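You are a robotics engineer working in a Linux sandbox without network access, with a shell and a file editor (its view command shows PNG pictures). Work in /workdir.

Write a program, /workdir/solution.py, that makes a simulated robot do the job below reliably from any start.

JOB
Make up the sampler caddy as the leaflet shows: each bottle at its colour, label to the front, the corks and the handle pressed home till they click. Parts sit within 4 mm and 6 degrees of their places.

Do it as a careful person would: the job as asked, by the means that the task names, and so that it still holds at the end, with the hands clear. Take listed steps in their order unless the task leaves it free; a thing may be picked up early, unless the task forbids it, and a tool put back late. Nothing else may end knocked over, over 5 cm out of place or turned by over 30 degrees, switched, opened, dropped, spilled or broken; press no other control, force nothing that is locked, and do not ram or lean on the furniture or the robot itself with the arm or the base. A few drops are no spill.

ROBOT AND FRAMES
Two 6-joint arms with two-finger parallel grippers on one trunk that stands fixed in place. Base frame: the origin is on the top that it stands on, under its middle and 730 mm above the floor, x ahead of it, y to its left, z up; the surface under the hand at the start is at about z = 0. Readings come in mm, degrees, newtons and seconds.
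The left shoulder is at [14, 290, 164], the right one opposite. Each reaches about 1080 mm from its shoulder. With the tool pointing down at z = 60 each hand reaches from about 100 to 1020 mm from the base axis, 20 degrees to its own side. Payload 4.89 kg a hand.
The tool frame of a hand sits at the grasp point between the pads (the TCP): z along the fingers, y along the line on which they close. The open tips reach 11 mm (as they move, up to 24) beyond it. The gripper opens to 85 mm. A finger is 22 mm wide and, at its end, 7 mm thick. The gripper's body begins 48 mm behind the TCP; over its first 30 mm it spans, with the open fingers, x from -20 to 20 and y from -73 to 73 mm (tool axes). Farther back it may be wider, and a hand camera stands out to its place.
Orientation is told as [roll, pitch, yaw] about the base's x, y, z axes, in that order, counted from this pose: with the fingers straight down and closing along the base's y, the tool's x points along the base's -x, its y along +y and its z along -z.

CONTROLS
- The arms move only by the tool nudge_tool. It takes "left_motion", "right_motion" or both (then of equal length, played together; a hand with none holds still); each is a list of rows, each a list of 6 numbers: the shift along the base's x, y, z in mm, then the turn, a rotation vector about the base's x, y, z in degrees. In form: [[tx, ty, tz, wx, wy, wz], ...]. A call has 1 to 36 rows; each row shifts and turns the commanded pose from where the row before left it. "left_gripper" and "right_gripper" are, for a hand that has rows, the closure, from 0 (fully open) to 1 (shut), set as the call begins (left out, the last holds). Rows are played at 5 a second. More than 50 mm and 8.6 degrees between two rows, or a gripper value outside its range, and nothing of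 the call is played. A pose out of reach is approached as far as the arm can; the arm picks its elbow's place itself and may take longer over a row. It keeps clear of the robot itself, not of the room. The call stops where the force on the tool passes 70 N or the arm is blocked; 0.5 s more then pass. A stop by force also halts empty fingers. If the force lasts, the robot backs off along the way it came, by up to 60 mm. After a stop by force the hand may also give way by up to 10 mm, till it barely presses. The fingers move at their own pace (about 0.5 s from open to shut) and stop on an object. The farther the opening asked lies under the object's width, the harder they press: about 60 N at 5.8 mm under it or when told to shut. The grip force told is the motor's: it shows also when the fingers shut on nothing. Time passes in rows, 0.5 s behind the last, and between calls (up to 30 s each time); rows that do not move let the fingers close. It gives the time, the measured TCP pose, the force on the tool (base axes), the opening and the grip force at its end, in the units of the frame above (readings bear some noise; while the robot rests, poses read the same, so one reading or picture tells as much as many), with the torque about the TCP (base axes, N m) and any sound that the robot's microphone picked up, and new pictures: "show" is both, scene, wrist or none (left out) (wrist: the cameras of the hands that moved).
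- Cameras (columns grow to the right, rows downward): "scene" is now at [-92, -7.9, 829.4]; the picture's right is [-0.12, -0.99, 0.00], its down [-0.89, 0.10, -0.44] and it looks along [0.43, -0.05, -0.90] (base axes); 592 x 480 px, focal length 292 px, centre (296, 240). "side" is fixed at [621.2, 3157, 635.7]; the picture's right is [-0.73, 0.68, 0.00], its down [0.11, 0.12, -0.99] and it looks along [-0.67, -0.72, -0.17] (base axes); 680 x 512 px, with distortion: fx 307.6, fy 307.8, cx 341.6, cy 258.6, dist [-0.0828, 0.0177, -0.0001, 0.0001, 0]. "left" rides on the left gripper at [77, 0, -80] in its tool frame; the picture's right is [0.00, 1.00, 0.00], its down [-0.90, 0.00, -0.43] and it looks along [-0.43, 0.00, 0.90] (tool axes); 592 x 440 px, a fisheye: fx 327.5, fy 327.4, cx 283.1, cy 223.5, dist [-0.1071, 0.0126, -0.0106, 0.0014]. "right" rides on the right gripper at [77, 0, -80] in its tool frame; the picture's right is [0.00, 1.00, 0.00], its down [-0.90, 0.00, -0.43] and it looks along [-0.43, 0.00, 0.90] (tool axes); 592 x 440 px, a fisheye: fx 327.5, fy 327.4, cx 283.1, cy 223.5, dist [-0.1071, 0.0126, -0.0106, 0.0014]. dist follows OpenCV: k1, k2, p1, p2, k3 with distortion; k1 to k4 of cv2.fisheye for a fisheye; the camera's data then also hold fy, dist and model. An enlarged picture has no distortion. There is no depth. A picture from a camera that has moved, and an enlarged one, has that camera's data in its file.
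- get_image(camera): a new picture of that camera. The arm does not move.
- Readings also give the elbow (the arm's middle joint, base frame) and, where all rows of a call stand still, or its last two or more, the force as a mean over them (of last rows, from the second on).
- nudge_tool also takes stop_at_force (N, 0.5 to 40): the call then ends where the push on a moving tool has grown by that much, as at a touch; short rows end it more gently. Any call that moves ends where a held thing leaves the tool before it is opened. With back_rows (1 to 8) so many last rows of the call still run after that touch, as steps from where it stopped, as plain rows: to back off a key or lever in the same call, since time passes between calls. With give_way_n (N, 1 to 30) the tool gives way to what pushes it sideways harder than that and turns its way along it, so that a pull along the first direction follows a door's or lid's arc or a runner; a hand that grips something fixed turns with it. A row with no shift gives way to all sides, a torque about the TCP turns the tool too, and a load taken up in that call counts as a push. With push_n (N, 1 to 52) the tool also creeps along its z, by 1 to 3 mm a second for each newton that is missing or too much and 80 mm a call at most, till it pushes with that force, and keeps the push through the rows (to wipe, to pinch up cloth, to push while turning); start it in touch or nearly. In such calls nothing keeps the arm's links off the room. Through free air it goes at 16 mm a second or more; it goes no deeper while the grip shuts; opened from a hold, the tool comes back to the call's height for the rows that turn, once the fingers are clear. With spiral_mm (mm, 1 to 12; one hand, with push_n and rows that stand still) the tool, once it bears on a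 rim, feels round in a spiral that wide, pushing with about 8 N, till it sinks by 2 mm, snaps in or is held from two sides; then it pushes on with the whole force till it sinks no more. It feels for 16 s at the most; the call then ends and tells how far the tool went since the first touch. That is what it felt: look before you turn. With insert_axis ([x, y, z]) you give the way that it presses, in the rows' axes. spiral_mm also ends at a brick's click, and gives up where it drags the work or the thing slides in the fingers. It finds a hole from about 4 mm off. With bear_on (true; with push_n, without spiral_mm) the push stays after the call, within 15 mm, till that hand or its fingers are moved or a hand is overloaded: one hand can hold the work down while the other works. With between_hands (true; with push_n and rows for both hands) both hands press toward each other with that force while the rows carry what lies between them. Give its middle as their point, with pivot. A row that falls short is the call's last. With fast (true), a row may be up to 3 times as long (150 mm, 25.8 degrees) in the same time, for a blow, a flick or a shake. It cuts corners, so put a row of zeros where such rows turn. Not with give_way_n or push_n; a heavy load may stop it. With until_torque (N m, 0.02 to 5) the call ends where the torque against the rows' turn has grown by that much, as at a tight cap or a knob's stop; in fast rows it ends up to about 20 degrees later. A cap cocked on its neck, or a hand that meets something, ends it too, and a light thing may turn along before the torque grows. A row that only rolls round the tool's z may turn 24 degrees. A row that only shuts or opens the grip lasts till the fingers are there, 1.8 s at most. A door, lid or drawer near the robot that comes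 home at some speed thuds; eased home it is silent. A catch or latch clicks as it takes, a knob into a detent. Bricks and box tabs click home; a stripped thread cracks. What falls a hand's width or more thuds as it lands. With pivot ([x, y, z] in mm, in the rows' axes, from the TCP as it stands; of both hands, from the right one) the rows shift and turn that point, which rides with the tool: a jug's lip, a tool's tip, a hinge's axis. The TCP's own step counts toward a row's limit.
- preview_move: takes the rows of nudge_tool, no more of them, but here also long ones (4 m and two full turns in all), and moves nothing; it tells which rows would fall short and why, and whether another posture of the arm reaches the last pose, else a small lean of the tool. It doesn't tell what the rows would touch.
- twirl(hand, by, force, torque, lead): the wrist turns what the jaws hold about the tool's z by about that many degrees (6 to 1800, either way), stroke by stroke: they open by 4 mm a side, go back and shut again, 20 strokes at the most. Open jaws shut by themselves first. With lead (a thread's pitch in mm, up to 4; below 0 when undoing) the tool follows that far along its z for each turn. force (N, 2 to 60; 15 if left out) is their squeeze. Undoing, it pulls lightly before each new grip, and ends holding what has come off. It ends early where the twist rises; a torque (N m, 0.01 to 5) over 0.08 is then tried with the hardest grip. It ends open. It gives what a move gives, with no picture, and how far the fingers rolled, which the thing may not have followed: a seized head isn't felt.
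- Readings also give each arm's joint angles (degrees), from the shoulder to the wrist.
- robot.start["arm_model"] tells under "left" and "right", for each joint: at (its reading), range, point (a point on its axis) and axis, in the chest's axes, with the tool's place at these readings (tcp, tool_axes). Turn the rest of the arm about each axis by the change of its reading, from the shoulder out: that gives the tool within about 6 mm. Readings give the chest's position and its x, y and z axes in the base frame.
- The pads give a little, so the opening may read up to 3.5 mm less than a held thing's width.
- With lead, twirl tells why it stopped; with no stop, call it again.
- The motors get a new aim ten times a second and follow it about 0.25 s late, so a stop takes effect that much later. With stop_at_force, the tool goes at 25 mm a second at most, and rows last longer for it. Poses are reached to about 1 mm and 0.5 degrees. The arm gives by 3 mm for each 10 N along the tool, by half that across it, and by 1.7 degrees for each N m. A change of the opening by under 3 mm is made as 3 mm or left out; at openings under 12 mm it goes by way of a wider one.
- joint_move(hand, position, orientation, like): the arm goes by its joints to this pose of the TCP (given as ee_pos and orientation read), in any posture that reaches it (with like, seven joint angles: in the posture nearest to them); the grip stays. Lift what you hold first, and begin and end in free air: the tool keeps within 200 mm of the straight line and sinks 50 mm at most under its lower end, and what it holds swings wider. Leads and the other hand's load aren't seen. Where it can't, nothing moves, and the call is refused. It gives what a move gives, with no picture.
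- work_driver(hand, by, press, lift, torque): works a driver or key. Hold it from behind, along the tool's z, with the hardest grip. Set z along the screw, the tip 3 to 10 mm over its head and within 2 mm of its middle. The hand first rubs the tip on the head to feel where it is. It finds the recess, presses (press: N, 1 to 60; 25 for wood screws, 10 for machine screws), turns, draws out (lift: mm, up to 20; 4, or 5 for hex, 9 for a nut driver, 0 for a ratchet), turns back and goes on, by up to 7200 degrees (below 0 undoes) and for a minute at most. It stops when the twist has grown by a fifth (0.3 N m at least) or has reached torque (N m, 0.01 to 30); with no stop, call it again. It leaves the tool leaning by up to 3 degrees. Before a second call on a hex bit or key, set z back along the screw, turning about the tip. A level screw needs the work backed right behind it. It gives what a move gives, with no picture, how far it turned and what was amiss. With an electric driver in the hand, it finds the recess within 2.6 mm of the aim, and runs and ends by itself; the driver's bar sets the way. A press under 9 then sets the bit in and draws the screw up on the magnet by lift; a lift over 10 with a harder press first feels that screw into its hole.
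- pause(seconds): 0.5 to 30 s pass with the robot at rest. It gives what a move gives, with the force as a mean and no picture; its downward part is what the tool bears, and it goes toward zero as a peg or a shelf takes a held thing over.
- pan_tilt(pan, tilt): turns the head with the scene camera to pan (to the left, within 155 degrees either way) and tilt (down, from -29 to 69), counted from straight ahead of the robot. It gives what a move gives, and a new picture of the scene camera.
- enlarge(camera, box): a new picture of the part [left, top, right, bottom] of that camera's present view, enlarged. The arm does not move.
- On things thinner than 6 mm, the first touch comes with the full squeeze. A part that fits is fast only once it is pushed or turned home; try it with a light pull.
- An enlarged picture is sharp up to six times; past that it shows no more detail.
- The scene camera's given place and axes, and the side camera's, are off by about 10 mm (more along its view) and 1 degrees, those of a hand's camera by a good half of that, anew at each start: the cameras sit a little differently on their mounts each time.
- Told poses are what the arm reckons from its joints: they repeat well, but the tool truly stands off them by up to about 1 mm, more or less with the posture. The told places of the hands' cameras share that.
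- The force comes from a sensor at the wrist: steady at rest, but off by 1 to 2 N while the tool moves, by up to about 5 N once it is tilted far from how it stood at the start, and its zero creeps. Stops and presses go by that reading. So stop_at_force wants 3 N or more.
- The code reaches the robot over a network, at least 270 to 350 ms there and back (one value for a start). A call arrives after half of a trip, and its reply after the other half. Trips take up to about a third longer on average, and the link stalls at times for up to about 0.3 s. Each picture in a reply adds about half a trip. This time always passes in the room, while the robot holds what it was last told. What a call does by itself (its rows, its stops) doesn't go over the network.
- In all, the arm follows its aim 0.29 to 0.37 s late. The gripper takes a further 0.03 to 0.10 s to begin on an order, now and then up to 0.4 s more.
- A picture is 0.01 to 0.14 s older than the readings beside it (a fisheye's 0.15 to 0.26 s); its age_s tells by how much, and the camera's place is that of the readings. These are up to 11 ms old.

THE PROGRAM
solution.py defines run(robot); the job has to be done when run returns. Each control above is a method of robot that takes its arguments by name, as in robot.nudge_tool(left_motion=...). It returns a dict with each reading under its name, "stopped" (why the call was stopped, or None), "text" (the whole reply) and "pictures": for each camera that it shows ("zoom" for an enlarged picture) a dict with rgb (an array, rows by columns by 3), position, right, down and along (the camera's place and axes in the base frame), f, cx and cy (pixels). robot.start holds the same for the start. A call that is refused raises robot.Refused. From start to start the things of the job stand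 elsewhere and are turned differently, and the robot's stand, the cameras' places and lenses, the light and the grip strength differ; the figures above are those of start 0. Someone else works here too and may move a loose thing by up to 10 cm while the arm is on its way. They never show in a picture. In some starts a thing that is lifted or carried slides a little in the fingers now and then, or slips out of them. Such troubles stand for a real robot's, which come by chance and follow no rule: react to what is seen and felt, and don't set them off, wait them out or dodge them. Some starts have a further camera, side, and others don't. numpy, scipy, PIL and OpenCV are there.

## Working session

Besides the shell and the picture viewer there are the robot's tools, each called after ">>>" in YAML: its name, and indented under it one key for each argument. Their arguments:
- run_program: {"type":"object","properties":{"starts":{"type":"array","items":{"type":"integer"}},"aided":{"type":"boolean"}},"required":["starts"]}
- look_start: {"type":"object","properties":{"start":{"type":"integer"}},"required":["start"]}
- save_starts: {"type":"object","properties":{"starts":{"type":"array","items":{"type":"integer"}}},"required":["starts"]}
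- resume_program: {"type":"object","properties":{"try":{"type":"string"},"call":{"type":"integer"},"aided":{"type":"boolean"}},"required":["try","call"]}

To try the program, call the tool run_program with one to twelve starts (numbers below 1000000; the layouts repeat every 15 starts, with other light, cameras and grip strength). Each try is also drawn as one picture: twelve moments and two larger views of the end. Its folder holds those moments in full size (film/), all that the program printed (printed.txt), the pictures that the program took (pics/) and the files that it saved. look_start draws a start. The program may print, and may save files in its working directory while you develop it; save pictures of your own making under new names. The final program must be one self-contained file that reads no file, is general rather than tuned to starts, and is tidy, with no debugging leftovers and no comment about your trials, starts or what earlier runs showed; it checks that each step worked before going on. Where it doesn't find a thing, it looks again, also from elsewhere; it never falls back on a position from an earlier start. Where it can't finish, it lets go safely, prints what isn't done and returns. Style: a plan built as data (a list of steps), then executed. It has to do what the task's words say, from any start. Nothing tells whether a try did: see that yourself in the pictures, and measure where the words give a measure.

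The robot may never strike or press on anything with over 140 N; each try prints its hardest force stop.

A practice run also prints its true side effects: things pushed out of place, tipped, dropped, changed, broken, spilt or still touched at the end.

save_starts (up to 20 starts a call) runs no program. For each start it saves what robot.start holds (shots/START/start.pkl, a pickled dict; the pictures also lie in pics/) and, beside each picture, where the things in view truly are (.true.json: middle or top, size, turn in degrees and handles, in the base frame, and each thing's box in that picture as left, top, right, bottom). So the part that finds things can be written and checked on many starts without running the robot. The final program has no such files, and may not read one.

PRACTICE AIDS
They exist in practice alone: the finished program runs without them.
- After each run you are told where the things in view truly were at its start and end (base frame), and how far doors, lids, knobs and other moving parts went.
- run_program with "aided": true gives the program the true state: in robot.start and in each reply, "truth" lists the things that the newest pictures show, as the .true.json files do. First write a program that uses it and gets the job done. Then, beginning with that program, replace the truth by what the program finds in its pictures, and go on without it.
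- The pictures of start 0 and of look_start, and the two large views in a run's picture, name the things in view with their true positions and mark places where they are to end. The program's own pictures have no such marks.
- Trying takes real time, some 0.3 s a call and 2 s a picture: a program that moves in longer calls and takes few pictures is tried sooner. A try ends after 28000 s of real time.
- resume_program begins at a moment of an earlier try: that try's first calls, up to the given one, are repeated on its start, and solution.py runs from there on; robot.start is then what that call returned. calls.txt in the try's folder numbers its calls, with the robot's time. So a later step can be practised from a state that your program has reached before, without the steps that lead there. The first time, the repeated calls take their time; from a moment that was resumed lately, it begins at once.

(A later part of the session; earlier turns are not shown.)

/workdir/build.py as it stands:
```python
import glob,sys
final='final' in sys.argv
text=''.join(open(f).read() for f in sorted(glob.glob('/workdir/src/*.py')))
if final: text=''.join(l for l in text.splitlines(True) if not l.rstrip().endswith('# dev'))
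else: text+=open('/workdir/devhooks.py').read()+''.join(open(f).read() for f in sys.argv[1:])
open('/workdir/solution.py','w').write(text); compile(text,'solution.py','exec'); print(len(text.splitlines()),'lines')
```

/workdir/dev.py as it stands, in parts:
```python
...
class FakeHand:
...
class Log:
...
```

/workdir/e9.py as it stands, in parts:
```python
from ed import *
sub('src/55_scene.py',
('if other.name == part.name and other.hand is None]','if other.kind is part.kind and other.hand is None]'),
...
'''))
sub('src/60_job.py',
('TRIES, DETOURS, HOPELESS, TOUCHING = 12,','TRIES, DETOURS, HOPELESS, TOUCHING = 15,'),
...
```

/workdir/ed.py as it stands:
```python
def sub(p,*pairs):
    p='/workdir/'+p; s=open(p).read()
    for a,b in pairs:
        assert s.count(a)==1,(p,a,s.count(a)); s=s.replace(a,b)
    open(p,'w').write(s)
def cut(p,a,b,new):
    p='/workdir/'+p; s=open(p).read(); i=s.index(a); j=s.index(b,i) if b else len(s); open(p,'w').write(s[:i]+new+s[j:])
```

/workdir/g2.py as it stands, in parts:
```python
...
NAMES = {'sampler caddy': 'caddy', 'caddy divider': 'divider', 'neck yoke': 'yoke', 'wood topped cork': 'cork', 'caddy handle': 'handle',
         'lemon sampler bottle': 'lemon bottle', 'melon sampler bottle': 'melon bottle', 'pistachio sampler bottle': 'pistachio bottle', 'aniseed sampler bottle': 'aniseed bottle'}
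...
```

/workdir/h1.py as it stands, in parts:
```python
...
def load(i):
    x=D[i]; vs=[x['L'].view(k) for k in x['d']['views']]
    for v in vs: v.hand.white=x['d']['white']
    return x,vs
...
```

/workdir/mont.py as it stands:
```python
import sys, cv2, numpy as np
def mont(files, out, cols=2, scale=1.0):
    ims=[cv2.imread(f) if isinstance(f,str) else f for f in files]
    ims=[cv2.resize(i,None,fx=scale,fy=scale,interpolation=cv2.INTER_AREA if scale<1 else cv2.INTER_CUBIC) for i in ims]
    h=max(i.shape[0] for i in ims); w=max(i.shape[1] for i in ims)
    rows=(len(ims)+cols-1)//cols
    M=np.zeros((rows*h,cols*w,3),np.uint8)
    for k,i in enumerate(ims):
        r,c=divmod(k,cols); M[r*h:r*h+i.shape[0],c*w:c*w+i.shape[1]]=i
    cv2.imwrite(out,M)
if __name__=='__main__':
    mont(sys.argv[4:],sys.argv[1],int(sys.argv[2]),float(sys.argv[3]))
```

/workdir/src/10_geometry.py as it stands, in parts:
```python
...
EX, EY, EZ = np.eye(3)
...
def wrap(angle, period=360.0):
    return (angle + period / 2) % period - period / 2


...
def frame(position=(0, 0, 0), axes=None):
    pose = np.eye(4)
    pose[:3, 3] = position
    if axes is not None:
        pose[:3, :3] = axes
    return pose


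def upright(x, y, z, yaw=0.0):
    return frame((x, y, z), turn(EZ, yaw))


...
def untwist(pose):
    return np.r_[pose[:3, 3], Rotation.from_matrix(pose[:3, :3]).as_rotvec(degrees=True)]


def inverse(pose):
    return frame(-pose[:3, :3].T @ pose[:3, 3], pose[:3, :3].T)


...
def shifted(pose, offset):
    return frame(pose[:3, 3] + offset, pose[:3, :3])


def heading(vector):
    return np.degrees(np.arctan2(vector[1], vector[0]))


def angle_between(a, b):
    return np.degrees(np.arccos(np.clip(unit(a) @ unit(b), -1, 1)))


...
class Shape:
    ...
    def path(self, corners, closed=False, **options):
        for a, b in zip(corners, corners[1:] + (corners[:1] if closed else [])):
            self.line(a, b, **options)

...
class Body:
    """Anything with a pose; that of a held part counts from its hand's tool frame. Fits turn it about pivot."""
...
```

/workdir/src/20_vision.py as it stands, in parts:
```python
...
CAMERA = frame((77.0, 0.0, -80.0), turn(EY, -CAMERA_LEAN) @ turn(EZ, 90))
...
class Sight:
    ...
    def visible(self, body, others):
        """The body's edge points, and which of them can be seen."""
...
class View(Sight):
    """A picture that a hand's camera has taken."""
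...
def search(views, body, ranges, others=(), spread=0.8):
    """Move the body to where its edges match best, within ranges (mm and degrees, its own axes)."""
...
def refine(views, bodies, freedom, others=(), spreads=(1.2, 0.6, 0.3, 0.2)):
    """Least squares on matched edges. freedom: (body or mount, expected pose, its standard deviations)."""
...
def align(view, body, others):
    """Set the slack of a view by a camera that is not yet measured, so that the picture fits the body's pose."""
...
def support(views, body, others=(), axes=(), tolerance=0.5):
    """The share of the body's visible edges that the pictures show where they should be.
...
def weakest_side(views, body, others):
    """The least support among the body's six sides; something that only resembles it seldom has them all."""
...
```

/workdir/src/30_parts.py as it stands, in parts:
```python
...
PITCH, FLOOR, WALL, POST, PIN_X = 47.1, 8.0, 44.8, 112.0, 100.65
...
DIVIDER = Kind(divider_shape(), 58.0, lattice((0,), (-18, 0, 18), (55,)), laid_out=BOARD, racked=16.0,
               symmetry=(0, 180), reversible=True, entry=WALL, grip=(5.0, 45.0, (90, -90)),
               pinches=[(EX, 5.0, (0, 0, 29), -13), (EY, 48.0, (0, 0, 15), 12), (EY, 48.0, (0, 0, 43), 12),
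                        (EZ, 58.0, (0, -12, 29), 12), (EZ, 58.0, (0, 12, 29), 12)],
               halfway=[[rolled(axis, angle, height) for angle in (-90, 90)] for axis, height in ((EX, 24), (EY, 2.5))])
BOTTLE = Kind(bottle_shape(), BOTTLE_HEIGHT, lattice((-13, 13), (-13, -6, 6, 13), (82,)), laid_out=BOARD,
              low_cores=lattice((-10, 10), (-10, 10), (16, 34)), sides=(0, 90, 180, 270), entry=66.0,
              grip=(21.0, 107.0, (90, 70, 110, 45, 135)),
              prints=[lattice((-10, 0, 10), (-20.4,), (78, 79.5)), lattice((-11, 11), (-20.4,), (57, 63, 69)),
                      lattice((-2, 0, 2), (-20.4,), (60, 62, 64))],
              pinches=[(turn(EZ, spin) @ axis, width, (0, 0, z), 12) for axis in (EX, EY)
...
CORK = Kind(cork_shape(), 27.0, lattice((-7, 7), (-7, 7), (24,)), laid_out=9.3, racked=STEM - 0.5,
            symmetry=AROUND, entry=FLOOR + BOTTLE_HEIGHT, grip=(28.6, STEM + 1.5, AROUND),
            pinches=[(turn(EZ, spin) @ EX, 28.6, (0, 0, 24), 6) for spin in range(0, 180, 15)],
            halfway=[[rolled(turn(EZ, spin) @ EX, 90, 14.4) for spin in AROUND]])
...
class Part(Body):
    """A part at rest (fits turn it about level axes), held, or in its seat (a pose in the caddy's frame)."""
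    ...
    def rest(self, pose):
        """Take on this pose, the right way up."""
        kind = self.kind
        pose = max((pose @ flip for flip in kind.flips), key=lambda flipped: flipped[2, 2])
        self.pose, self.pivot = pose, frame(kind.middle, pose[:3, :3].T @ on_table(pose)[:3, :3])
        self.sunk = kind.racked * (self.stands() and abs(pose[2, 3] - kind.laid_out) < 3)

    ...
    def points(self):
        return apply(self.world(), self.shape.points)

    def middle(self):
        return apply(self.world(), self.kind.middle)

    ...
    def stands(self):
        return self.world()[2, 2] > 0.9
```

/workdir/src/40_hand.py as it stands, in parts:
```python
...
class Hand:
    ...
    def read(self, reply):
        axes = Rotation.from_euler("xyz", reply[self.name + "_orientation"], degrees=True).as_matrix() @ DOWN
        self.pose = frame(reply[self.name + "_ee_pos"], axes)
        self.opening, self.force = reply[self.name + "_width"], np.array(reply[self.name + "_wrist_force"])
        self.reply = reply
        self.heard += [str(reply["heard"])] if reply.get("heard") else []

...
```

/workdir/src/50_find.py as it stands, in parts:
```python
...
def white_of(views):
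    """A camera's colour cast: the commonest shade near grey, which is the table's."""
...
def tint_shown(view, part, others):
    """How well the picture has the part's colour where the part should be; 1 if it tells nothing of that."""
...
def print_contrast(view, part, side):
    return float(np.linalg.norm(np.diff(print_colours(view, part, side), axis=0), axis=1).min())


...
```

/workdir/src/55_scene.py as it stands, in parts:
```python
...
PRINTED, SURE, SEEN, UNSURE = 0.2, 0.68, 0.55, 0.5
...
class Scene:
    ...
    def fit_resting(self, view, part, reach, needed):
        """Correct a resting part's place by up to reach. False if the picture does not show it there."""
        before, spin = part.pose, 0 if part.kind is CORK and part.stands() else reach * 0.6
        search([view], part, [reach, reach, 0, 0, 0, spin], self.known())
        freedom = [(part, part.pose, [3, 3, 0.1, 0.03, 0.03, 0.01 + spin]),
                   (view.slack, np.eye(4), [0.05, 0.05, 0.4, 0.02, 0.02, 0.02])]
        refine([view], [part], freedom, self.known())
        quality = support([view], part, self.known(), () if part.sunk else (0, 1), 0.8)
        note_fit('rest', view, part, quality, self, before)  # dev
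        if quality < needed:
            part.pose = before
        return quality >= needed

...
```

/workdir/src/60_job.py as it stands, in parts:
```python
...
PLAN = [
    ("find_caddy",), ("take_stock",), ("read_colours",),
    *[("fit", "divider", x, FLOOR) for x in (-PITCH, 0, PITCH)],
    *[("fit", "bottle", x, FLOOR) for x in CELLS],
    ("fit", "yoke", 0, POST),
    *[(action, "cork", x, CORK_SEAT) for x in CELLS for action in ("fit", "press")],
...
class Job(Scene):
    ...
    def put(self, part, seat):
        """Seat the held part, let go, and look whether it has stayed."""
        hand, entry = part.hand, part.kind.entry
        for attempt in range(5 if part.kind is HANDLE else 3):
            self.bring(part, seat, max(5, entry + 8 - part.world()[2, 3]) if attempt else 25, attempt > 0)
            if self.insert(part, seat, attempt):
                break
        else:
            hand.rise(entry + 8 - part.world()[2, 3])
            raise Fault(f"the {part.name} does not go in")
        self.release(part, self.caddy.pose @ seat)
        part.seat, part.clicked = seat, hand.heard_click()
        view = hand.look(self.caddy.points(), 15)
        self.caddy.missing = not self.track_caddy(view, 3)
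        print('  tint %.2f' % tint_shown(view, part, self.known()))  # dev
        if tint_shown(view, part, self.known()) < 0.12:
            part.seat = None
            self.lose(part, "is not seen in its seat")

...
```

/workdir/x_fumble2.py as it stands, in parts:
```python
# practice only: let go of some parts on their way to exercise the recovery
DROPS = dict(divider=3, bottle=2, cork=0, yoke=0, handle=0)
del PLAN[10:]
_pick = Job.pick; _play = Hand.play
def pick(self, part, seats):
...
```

View /workdir/tmp/a.png

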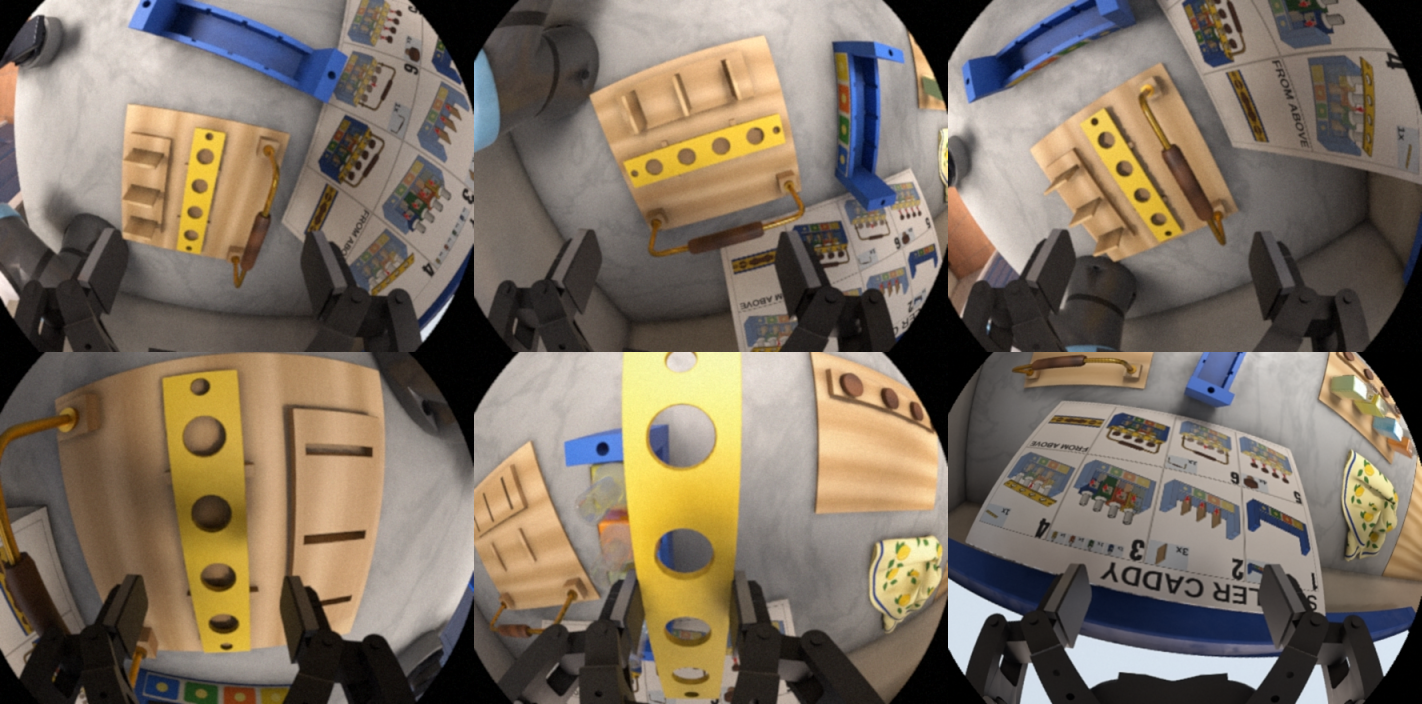

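View /workdir/tmp/b.png

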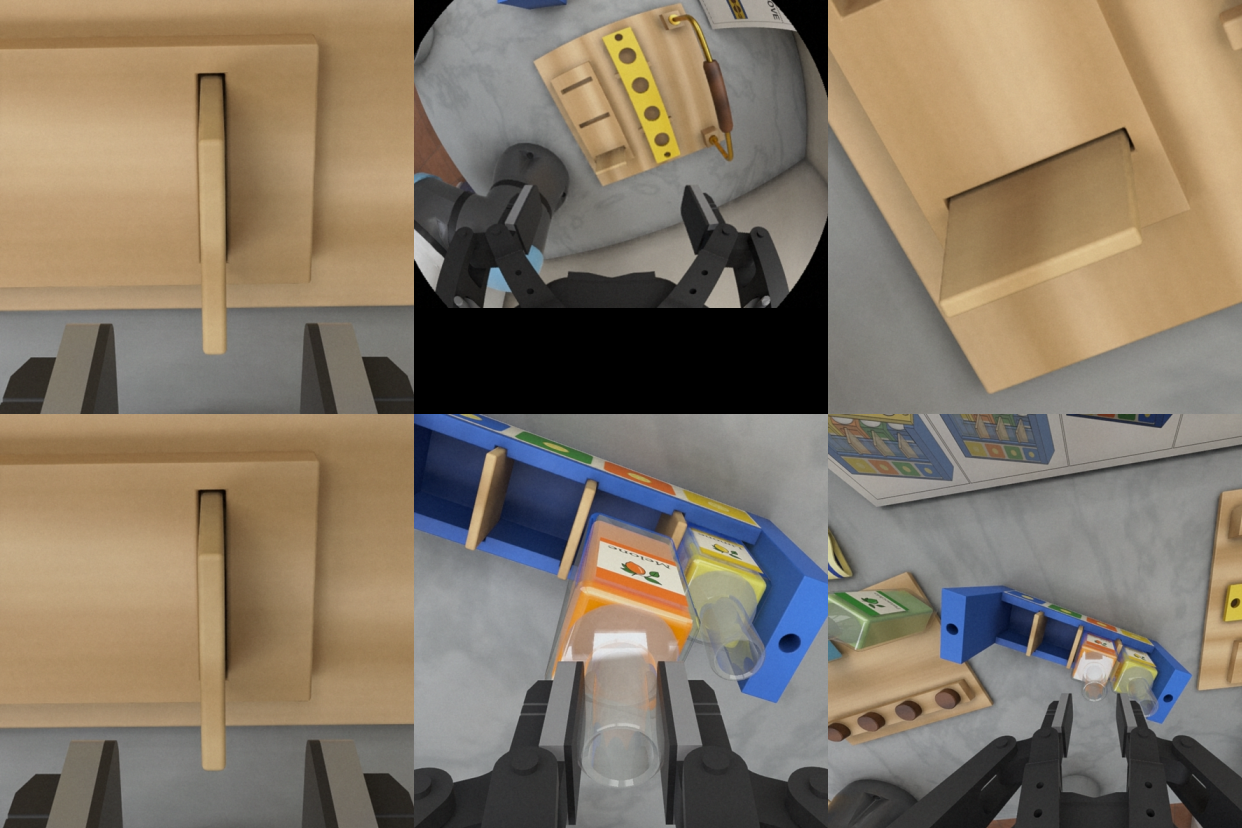

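```bash
cd /workdir && sed -n 76,87p runs/030_start167/calls.txt; cat > u2.py <<'E'
from dev import *
import json
def cam_of(d): return frame(d['position'],Rotation.from_matrix(np.column_stack([d['right'],d['down'],d['along']])).as_matrix())
def viewer(run):
    mount=Body()
    def view(n,opening=85):
        f=glob.glob(f'runs/{run}/pics/{n:03d}_*.png')[0]; d=json.load(open(f[:-4]+'.json')); d['rgb']=cv2.imread(f)[...,::-1].copy()
        return View(d,FakeHand(cam_of(d)@inverse(CAMERA),opening,mount))
    return mount,view
def calib(mount,views,caddy):
    for v in views: align(v,caddy,[])
    fr=[(caddy, caddy.pose, [8, 8, 0.2, 0.05, 0.05, 3]), (mount, np.eye(4), [5, 5, 5, 0.6, 0.6, 0.6])]+[(v.slack, np.eye(4), [0.3, 0.3, 0.3, 0.05, 0.05, 0.05]) for v in views]
    refine(views,[caddy],fr,[],(1.5, 1.5, 1, 0.5, 0.3, 0.2)); print(untwist(mount.pose),caddy.pose[:2,3])
if __name__=='__main__':
    mount,view=viewer('030_start170'); calib(mount,[view(n) for n in (34,38,42,46)],Part('caddy',upright(338,-62,0,-22)))
    for n in (21,25,29,56,73,80,98,104,120,167,189,216,221,224,230):
        v=view(n); out=''
        for name,pose in (('yoke',upright(282,-296,16,-102)),('handle',upright(363,-312,8.5,-102)),('handle',upright(364,-301,8.5,-97))):
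            p=Part(name,pose); search([v],p,[6,6,0,0,0,6] if name=='yoke' else [3,3,0,0,0,1]); refine([v],[p],[(p,p.pose,[3,3,.1,.03,.03,3])])
            out+=' | %s %s %.1f q %.2f n %d'%(name,p.pose[:2,3],heading(p.pose[:,0]),support([v],p,[],(),1),v.visible(p,[])[1].sum())
        print(n,out)
    for n,xy in ((56,None),(80,None),(104,None)):
        v=view(n,29); print(n,v.tool[:3,3])
        for c in ((213,-220),(201,-279),(189,-338)):
            p=Part('divider',upright(*c,8,-102))
            if v.visible(p,[])[1].sum()>8:
                search([v],p,[8,8,0,0,0,7]); refine([v],[p],[(p,p.pose,[3,3,.1,.03,.03,3])]); print('   ',c,p.pose[:2,3],heading(p.pose[:,0]),support([v],p,[],(),1))
E
python3 u2.py
```

```text
76 182.5 s nudge_tool
77 182.9 s get_image
78 183.5 s preview_move
79 189.2 s nudge_tool
80 189.5 s preview_move
81 189.9 s preview_move
82 198.1 s nudge_tool
83 201.8 s nudge_tool
84 202.1 s enlarge
85 205.2 s nudge_tool
86 207.6 s nudge_tool
87 208.0 s preview_move
[ 6.28 -2.28  1.   -0.35 -0.05  0.21] [338.17 -61.99]
21  | yoke [ 281.26 -294.81] -102.0 q 0.99 n 177 | handle [ 361.67 -311.15] -101.9 q 0.85 n 184 | handle [ 363.35 -300.16] -96.1 q 0.43 n 168
25  | yoke [ 281.74 -295.61] -101.9 q 0.92 n 197 | handle [ 362.55 -312.66] -102.2 q 0.65 n 195 | handle [ 364.53 -299.27] -98.3 q 0.29 n 195
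29  | yoke [ 282.19 -294.59] -102.0 q 0.82 n 203 | handle [ 362.21 -311.57] -102.0 q 0.76 n 180 | handle [ 364.2  -301.82] -98.7 q 0.35 n 181
56  | yoke [ 282.82 -296.36] -101.9 q 0.77 n 34 | handle [ 363. -312.] -102.0 q 0.00 n 0 | handle [ 364. -301.] -97.0 q 0.00 n 0
73  | yoke [ 280.12 -295.53] -102.3 q 0.73 n 15 | handle [ 360.55 -311.25] -100.8 q 0.88 n 43 | handle [ 361.69 -299.36] -97.7 q 0.47 n 48
80  | yoke [ 282.92 -295.68] -101.9 q 0.74 n 35 | handle [ 363. -312.] -102.0 q 0.00 n 0 | handle [ 364. -301.] -97.0 q 0.00 n 0
98  | yoke [ 283.61 -293.77] -96.6 q 0.71 n 7 | handle [ 364.01 -307.22] -101.0 q 0.53 n 54 | handle [ 362.16 -300.4 ] -96.9 q 0.95 n 55
104  | yoke [ 282.89 -291.73] -97.9 q 0.92 n 46 | handle [ 363. -312.] -102.0 q 0.00 n 0 | handle [ 364. -301.] -97.0 q 0.00 n 0
120  | yoke [ 279.2  -290.79] -99.2 q 0.91 n 11 | handle [ 364.62 -308.85] -102.8 q 0.39 n 56 | handle [ 361.84 -300.31] -97.7 q 0.94 n 55
167  | yoke [ 280.77 -291.51] -98.3 q 0.93 n 31 | handle [ 364.15 -308.55] -102.9 q 0.32 n 65 | handle [ 367.83 -301.07] -93.8 q 0.97 n 67
189  | yoke [ 280.05 -291.27] -98.7 q 1.00 n 29 | handle [ 365.72 -312.77] -102.8 q 0.30 n 62 | handle [ 365.65 -300.81] -95.4 q 0.95 n 63
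216  | yoke [ 282.88 -291.59] -97.9 q 0.98 n 170 | handle [ 367.44 -309.  ] -100.5 q 0.39 n 105 | handle [ 365.03 -301.32] -97.5 q 0.77 n 125
221  | yoke [ 285.15 -291.51] -105.2 q 0.22 n 203 | handle [ 365.8  -313.82] -102.1 q 0.41 n 65 | handle [ 363.64 -297.6 ] -98.3 q 0.96 n 52
224  | yoke [ 285.9  -291.16] -104.4 q 0.24 n 203 | handle [ 362.94 -312.46] -100.4 q 0.46 n 65 | handle [ 361.48 -298.32] -96.9 q 0.96 n 84
230  | yoke [ 285.26 -290.72] -104.0 q 0.23 n 203 | handle [ 365.36 -313.53] -101.7 q 0.37 n 65 | handle [ 361.57 -297.96] -97.2 q 0.88 n 90
56 [ 188.38 -335.61  132.63]
    (189, -338) [ 188.53 -337.08] -101.91561245886977 0.949995017827481
80 [ 201.18 -274.84  133.68]
    (201, -279) [ 200.76 -278.52] -101.53113368626113 0.975531770702815
104 [ 212.79 -218.76  132.11]
    (213, -220) [ 208.14 -220.88] -97.9474102758582 0.9629200520008574
```

```bash
cd /workdir && python3 - <<'E'
from u2 import *
mount,view=viewer('030_start170')
for n in (56,80,104):
    v=view(n,29); print(n,v.tool[:3,3],heading(v.tool[:3,1]),angle_between(v.tool[:3,2],-EZ))
E
cd runs/030_start170; sed -n 55,75p calls.txt; cd pics; python3 /workdir/mont.py /workdir/tmp/a.png 3 0.7 056_zoom.png 080_zoom.png 104_zoom.png 086_zoom.png 090_zoom.png 098_left.png
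```

```text
56 [ 188.38 -335.61  132.63] 78.83134940341786 0.24855991971172264
80 [ 201.18 -274.84  133.68] 86.7727738248863 0.22661934990104218
104 [ 212.79 -218.76  132.11] 78.5846290034256 0.36030469053340586
55 127.2 s get_image
56 127.9 s preview_move
57 130.1 s nudge_tool
58 134.5 s nudge_tool
59 138.3 s nudge_tool
60 138.7 s enlarge
61 142.6 s nudge_tool
62 144.2 s nudge_tool
63 144.6 s preview_move
64 150.8 s nudge_tool
65 151.1 s enlarge
66 153.3 s nudge_tool
67 159.1 s nudge_tool
68 159.5 s enlarge
69 161.9 s nudge_tool
70 163.6 s nudge_tool
71 165.5 s nudge_tool
72 170.5 s nudge_tool
73 171.9 s nudge_tool
74 174.4 s nudge_tool
75 174.8 s get_image
```

View /workdir/tmp/a.png

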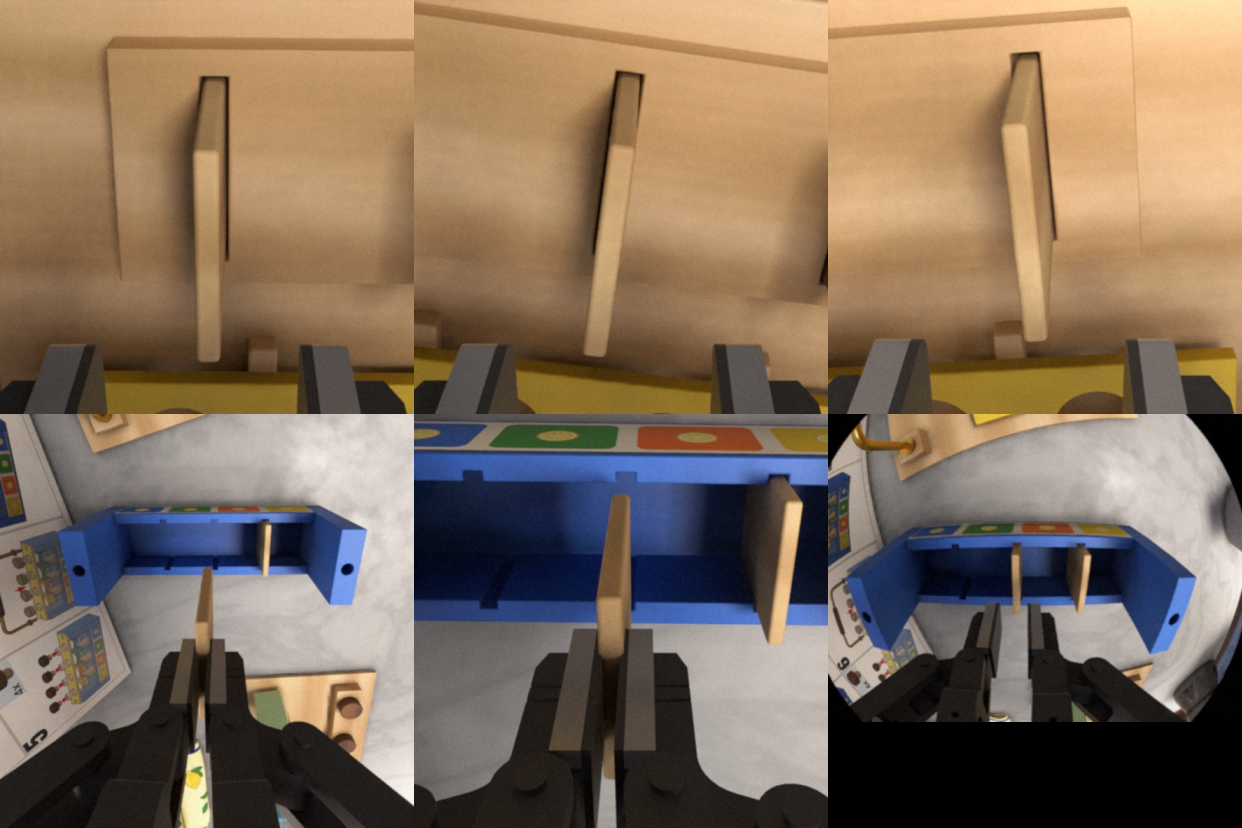

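```bash
cd /workdir && cat > r1.py <<'E'
from dev import *
from g2 import NAMES
import collections
def fit(view, part, known, reach, spin):
    view.slack.pose=np.eye(4)
    search([view], part, [reach, reach, 0, 0, 0, spin], known)
    refine([view], [part], [(part, part.pose, [3, 3, 0.1, 0.03, 0.03, 0.01 + spin]),(view.slack, np.eye(4), [0.05, 0.05, 0.4, 0.02, 0.02, 0.02])], known)
    return support([view], part, known, () if part.sunk else (0, 1), 0.8)
def one(run):
    L=Log(run); out=[]; rng=np.random.default_rng(1)
    for k,f in enumerate(L.fits):
        if f['tag']!='rest' or f['name'] in('cork',): continue
        v,p,known=L.fit(k); T=[t for t in v.truth if NAMES[t['name']]==p.name and np.linalg.norm(p.middle()-t['centre'])<8]
        if not T or not p.stands() or T[0]['tilt']>3: continue
        t=T[0]; ext=np.abs(p.shape.points[:,:2]).max()
        blank=p.kind.sides and abs(wrap(heading(p.pose[:,0])-t['yaw']))>30 or not any(g['tag']=='front' and g['name']==p.name for g in L.fits[:k])
        per=90 if p.kind is BOTTLE else 180
        e0=wrap(heading(f['before'][:,0])-t['yaw'],per); r=[]
        for pert in (0,rng.choice([-1,1])*160/ext):
            for spin in (3.6,max(3.6,250/ext),360/ext):
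                p.rest(f['before']@upright(0,0,0,pert)); p.blank=bool(blank and p.kind.sides); q=fit(v,p,known,6,spin)
                r.append((wrap(heading(p.pose[:,0])-t['yaw'],per),np.linalg.norm((p.middle()-t['centre'])[:2]),q))
        out.append((p.name.split()[-1],e0,r,run,f['view']))
    return out
if __name__=='__main__':
    from multiprocessing import Pool
    cv2.setNumThreads(1)
    runs=[os.path.basename(os.path.dirname(f)) for f in sorted(glob.glob('runs/0[12]*/log.pkl'))]; runs=[r for r in runs if r[:3] in('016','020','023')]
    with Pool(2) as p: R=sum(p.map(one,runs,1),[])
    for n in sorted({r[0] for r in R}):
        A=np.array([r[2] for r in R if r[0]==n]); e0=np.abs([r[1] for r in R if r[0]==n]); print(n,len(A),'initial yaw err',np.percentile(e0,[50,90,99,100]))
        for i in range(6): print('   ',i,'yaw',np.percentile(np.abs(A[:,i,0]),[50,90,99,100]),'pos',np.percentile(A[:,i,1],[50,99,100]),'q',np.percentile(A[:,i,2],[0,1,10,50]))
E
time python3 r1.py
```

```text
bottle 246 initial yaw err [2.04 4.97 7.98 9.18]
    0 yaw [0.77 5.2  8.8  9.12] pos [0.74 2.19 3.26] q [0.74 0.76 0.83 0.93]
    1 yaw [1.02 6.36 8.55 9.21] pos [0.7  2.14 3.26] q [0.74 0.78 0.84 0.93]
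    2 yaw [0.92 6.24 8.13 9.12] pos [0.71 2.18 3.25] q [0.73 0.77 0.84 0.93]
    3 yaw [ 2.78  7.71  9.42 10.66] pos [0.82 2.37 2.7 ] q [0.72 0.74 0.8  0.91]
    4 yaw [ 1.11  6.1   9.17 10.67] pos [0.77 2.4  3.25] q [0.74 0.77 0.83 0.92]
    5 yaw [1.13 5.66 8.74 9.28] pos [0.74 2.42 3.25] q [0.75 0.76 0.83 0.92]
caddy 30 initial yaw err [0.25 0.61 0.66 0.66]
    0 yaw [0.31 0.6  0.68 0.68] pos [0.9  1.53 1.56] q [0.63 0.68 0.87 0.96]
    1 yaw [0.31 0.6  0.68 0.68] pos [0.9  1.53 1.56] q [0.63 0.68 0.87 0.96]
    2 yaw [0.31 0.6  0.68 0.68] pos [0.9  1.53 1.56] q [0.63 0.68 0.87 0.96]
    3 yaw [0.31 0.6  0.68 0.68] pos [0.9  1.53 1.56] q [0.63 0.68 0.87 0.96]
    4 yaw [0.31 0.6  0.68 0.68] pos [0.9  1.53 1.56] q [0.63 0.68 0.87 0.96]
    5 yaw [0.31 0.6  0.68 0.68] pos [0.9  1.53 1.56] q [0.63 0.68 0.87 0.96]
divider 85 initial yaw err [0.47 0.96 1.24 1.34]
    0 yaw [0.29 0.65 0.96 1.04] pos [0.7  1.44 1.49] q [0.83 0.9  0.94 0.97]
    1 yaw [0.29 0.66 1.   1.04] pos [0.7  1.44 1.49] q [0.83 0.92 0.94 0.97]
    2 yaw [0.29 0.65 0.96 1.04] pos [0.7  1.44 1.49] q [0.83 0.9  0.94 0.97]
    3 yaw [0.34 0.86 6.38 6.66] pos [2.48 6.71 6.76] q [0.73 0.74 0.81 0.9 ]
    4 yaw [0.29 0.65 0.94 1.04] pos [0.7  2.34 5.72] q [0.85 0.89 0.94 0.97]
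    5 yaw [0.3  0.66 1.05 1.06] pos [0.7  4.43 5.79] q [0.85 0.86 0.94 0.96]
handle 33 initial yaw err [0.22 0.6  0.81 0.86]
    0 yaw [0.2  0.61 0.71 0.75] pos [0.47 1.63 1.65] q [0.88 0.88 0.91 0.95]
    1 yaw [0.2  0.61 0.71 0.75] pos [0.47 1.63 1.65] q [0.88 0.88 0.91 0.95]
    2 yaw [0.2  0.61 0.71 0.75] pos [0.47 1.63 1.65] q [0.88 0.88 0.91 0.95]
    3 yaw [0.2  0.61 0.71 0.75] pos [0.47 1.63 1.65] q [0.88 0.89 0.91 0.95]
    4 yaw [0.2  0.61 0.71 0.75] pos [0.47 1.63 1.65] q [0.88 0.89 0.91 0.95]
    5 yaw [0.2  0.61 0.71 0.75] pos [0.47 1.63 1.65] q [0.88 0.88 0.91 0.95]
yoke 34 initial yaw err [0.2  0.63 0.71 0.72]
    0 yaw [0.2  0.62 0.69 0.72] pos [0.65 1.35 1.38] q [0.98 0.98 0.99 1.  ]
    1 yaw [0.2  0.62 0.69 0.72] pos [0.65 1.35 1.38] q [0.98 0.98 0.99 1.  ]
    2 yaw [0.2  0.62 0.69 0.72] pos [0.65 1.35 1.38] q [0.98 0.98 0.99 1.  ]
    3 yaw [0.2  0.62 0.69 0.72] pos [0.65 1.35 1.38] q [0.98 0.98 0.99 1.  ]
    4 yaw [0.2  0.62 0.69 0.72] pos [0.65 1.35 1.38] q [0.98 0.98 0.99 1.  ]
    5 yaw [0.2  0.62 0.69 0.72] pos [0.65 1.35 1.38] q [0.98 0.98 0.99 1.  ]
real	2m0.068s
user	3m56.992s
sys	0m1.292s
```

```bash
cd /workdir && grep -h -B1 '^  tint' runs/02[0-9]_*/full.txt | grep tint | sort | uniq -c | head -20; grep -h -A3 -B3 '^  tint' runs/020_start72/full.txt | head -30 | cut -c1-170
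```

```text
      1   tint 0.07
      1   tint 0.12
      1   tint 0.13
      1   tint 0.20
      1   tint 0.22
      1   tint 0.28
      1   tint 0.31
      1   tint 0.33
      1   tint 0.35
      1   tint 0.36
      1   tint 0.37
      2   tint 0.38
      1   tint 0.40
      1   tint 0.41
      1   tint 0.42
      1   tint 0.43
      1   tint 0.45
      1   tint 0.46
      3   tint 0.48
      2   tint 0.50
  [115] v14 track caddy q=1.00 [344.48 -11.19  -0.24] moved [-0.04 -0.12  0.   -0.   -0.01 -0.03] vs truth [-0.5   0.75 -0.24] yaw 0.4 tilt 0
  depth -0.4 [-0.3  0.8  0.3]
  [126] v15 track caddy q=0.90 [342.38 -11.1   -0.29] moved [-2.09 -0.12 -0.04  0.    0.01  0.12] vs truth [-0.59 -0.16 -0.29] yaw -0.5 tilt 0
  tint 1.00
choose divider 0.24 left 5.0 lean 0 0 [342.39 -11.11   7.71]
  [138] v16 rest divider q=0.99 [ 290.63 -205.91    7.69] moved [-0.3   0.82  0.01 -0.   -0.    0.17] vs truth [-1.37  0.09 -0.31] yaw -0.4 tilt 0
  grasp error [ 0.54 -0.71 -0.04  0.2   0.2  -0.12] 4.9 51.5 [-0.3  0.5 -0.6]
--
  SPIRAL -0.7 [ 3.9 -1.8  6.1]
   [189] left at [338.6 -10.1 118.2] off [ 1.46 -1.43  3.   -0.05 -0.5  -0.5 ] f [-0.2 -0.5 -0.8] w 14.8  {}
  [189] v20 track caddy q=0.91 [340.99 -11.83  -0.14] moved [-1.12 -1.12  0.05 -0.    0.01 -0.  ] vs truth [ 0.03  0.11 -0.14] yaw -0.4 tilt 0
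  tint 1.00
choose divider 0.43 left 5.0 lean 0 0 [387.89 -16.28   7.82]
     NEW PLACE sampler caddy [341.0, -12.0, 56.0] -5.0 tilt 0
  [201] v21 rest divider q=0.97 [ 317.2  -323.13    7.47] moved [-0.76  0.46  0.01 -0.   -0.   -0.12] vs truth [-0.8  -0.13 -0.53] yaw -0.6 tilt 0
--
  [425] v45 track caddy q=1.00 [340.72 -11.83  -0.07] moved [ 0.19  0.11  0.01 -0.01  0.   -0.05] vs truth [-0.22  0.1  -0.07] yaw -0.3 tilt 0
  depth -0.8 [ 0.2 -0.1 -0.2]
  [436] v46 track caddy q=0.89 [341.77 -12.57  -0.06] moved [ 1.12 -0.65  0.02  0.    0.    0.51] vs truth [-0.16  0.36 -0.06] yaw 0.2 tilt 0
  tint 1.00
   odds lemon bottle [0.08 0.15 0.41 0.01]
  [444] v47 rest lemon bottle q=0.87 [301.84 291.48   8.11] moved [-1.13  0.42  0.    0.   -0.    0.88] vs truth [-1.16  0.48 -0.39] yaw -177.4 tilt 0
   side 180 1.53 1.04
--
  [470] v50 track caddy q=1.00 [342.07 -11.57  -0.14] moved [ 0.45  0.08 -0.02  0.   -0.    0.  ] vs truth [ 0.15  1.35 -0.14] yaw 0.2 tilt 0
  depth 0.8 [ 0.3 -0.2 -2.9]
  [484] v51 track caddy q=0.85 [341.92 -12.32  -0.18] moved [-0.08 -0.77 -0.05  0.01  0.01 -0.13] vs truth [ 0.    0.59 -0.18] yaw 0.1 tilt 0
  tint 0.66
   odds melon bottle [0.05 0.14 0.2  0.14]
   PREVIEW left hand would fall short: row 22, 23, 24, 25 (row 22: the arm would meet the robot's body; short by 33.0 mm and 1.0 degrees; no clear posture reaches the las
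```

```bash
cd /workdir && python3 - <<'E'
from ed import *
sub('src/55_scene.py',('''        before, spin = part.pose, 0 if part.kind is CORK and part.stands() else reach * 0.6
''','''        before, radius = part.pose, np.linalg.norm((part.points() - part.middle())[:, :2], axis=1).max()
        spin = 0 if part.kind is CORK and part.stands() else reach * max(0.6, 42 / radius)
'''))
E
cat > r2.py <<'E'
from dev import *
def one(run):
    L=Log(run); out=[]; seen=0
    first=next(f for f in L.fits if f['name']=='caddy')['view']; white=white_of([L.view(i) for i in range(first-4,first)]); last=None
    for k,f in enumerate(L.fits):
        if f['tag']=='held': last=(f['name'],L.log['views'][f['view']]['tool']@f['pose'])
        if f['tag']!='track' or any(h for _,_,h in f['others']) or last is None: continue
        v,c,known=L.fit(k); v.hand.white=white; C=[p for p in known if p.name==last[0]]
        if not C: continue
        p=min(C,key=lambda p:np.linalg.norm((p.pose-last[1])[:2,3])); last=None; known=known+[c]
        for q in known: q.sunk=0 if np.linalg.norm((q.pose-c.pose)[:2,3])<90 else q.sunk
        m=lambda:(tint_shown(v,p,known),support([v],p,known,(),1.5),weakest_side([v],p,known),print_contrast(v,p,0) if p.kind.prints else 0)
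        a=m(); loc=inverse(c.pose)@p.pose; b=None
        if p.kind in(BOTTLE,CORK,DIVIDER) and loc[0,3]<40: p.pose=c.pose@shifted(loc,(PITCH,0,0)); b=m()
        out.append((p.name.split()[-1],a,b,run,f['view']))
    return out
if __name__=='__main__':
    from multiprocessing import Pool
    cv2.setNumThreads(1)
    runs=[os.path.basename(os.path.dirname(f)) for f in sorted(glob.glob('runs/0[12]*/log.pkl'))]; runs=[r for r in runs if r[:3] in('016','020','023','024','029')]
    with Pool(2) as p: R=sum(p.map(one,runs,1),[])
    for n in sorted({r[0] for r in R}):
        A=np.array([r[1] for r in R if r[0]==n]); B=np.array([r[2] for r in R if r[0]==n and r[2]]); print(n,len(A))
        for i,t in enumerate(('tint','support','weak','print')): print('   ',t,np.percentile(A[:,i],[0,2,10,50]),'| absent',np.percentile(B[:,i],[50,90,98,100]) if len(B) else '')
        print([(np.round(r[1],2),r[3:]) for r in R if r[0]==n and r[1][0]<0.25])
E
time python3 r2.py
```

```text
bottle 142
    tint [0.08 0.16 0.42 0.67] | absent [0.   0.26 0.45 0.61]
    support [0.46 0.51 0.65 0.8 ] | absent [0.33 0.44 0.5  0.54]
    weak [0.05 0.08 0.12 0.24] | absent [0.07 0.11 0.14 0.17]
    print [0.02 0.04 0.07 0.22] | absent [0.1  0.29 0.43 0.5 ]
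[(array([0.13, 0.83, 0.08, 0.22]), ('016_start62', 34)), (array([0.17, 0.89, 0.35, 0.49]), ('020_start94', 34)), (array([0.13, 0.91, 0.37, 0.48]), ('024_start136', 54)), (array([0.08, 0.83, 0.31, 0.49]), ('029_start152', 269))]
cork 112
    tint [0.71 0.78 0.92 1.  ] | absent [0.   0.04 0.17 0.24]
    support [0.6  0.73 0.9  0.98] | absent [0.39 0.48 0.56 0.57]
    weak [0.09 0.1  0.22 0.54] | absent [0.04 0.11 0.14 0.17]
    print [0. 0. 0. 0.] | absent [0. 0. 0. 0.]
[]
divider 124
    tint [0.71 0.92 0.97 1.  ] | absent [0.   0.   0.   0.33]
    support [0.82 0.88 0.92 0.99] | absent [0.45 0.54 0.6  0.62]
    weak [0.03 0.04 0.15 0.55] | absent [0.07 0.12 0.15 0.17]
    print [0. 0. 0. 0.] | absent [0. 0. 0. 0.]
[]
handle 26
    tint [0.85 0.87 0.93 0.97] | absent 
    support [0.86 0.87 0.91 0.96] | absent 
    weak [0.22 0.24 0.29 0.6 ] | absent 
    print [0. 0. 0. 0.] | absent 
[]
yoke 28
    tint [0.   0.   0.42 0.76] | absent 
    support [0.91 0.94 0.97 0.99] | absent 
    weak [0.1  0.21 0.34 0.69] | absent 
    print [0. 0. 0. 0.] | absent 
[(array([0.  , 0.99, 0.58, 0.  ]), ('020_start94', 49)), (array([0.01, 1.  , 0.84, 0.  ]), ('020_start98', 49))]
real	0m7.158s
user	0m11.608s
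sys	0m2.261s
```

```bash
cd /workdir && python3 - <<'E'
from ed import *
sub('src/60_job.py',('''        if tint_shown(view, part, self.known()) < 0.12:
''','''        if tint_shown(view, part, self.known()) < 0.12 and support([view], part, self.known(), (), 1.5) < SURE:
'''))
s=open('x_fumble2.py').read().replace("DROPS = dict(divider=3, bottle=2, cork=0, yoke=0, handle=0)\ndel PLAN[10:]\n","DROPS = dict(divider=0, bottle=0, cork=2, yoke=1, handle=1)\n")
open('x_fumble3.py','w').write(s)
E
python3 build.py x_fumble3.py
```

```text
2064 lines
```

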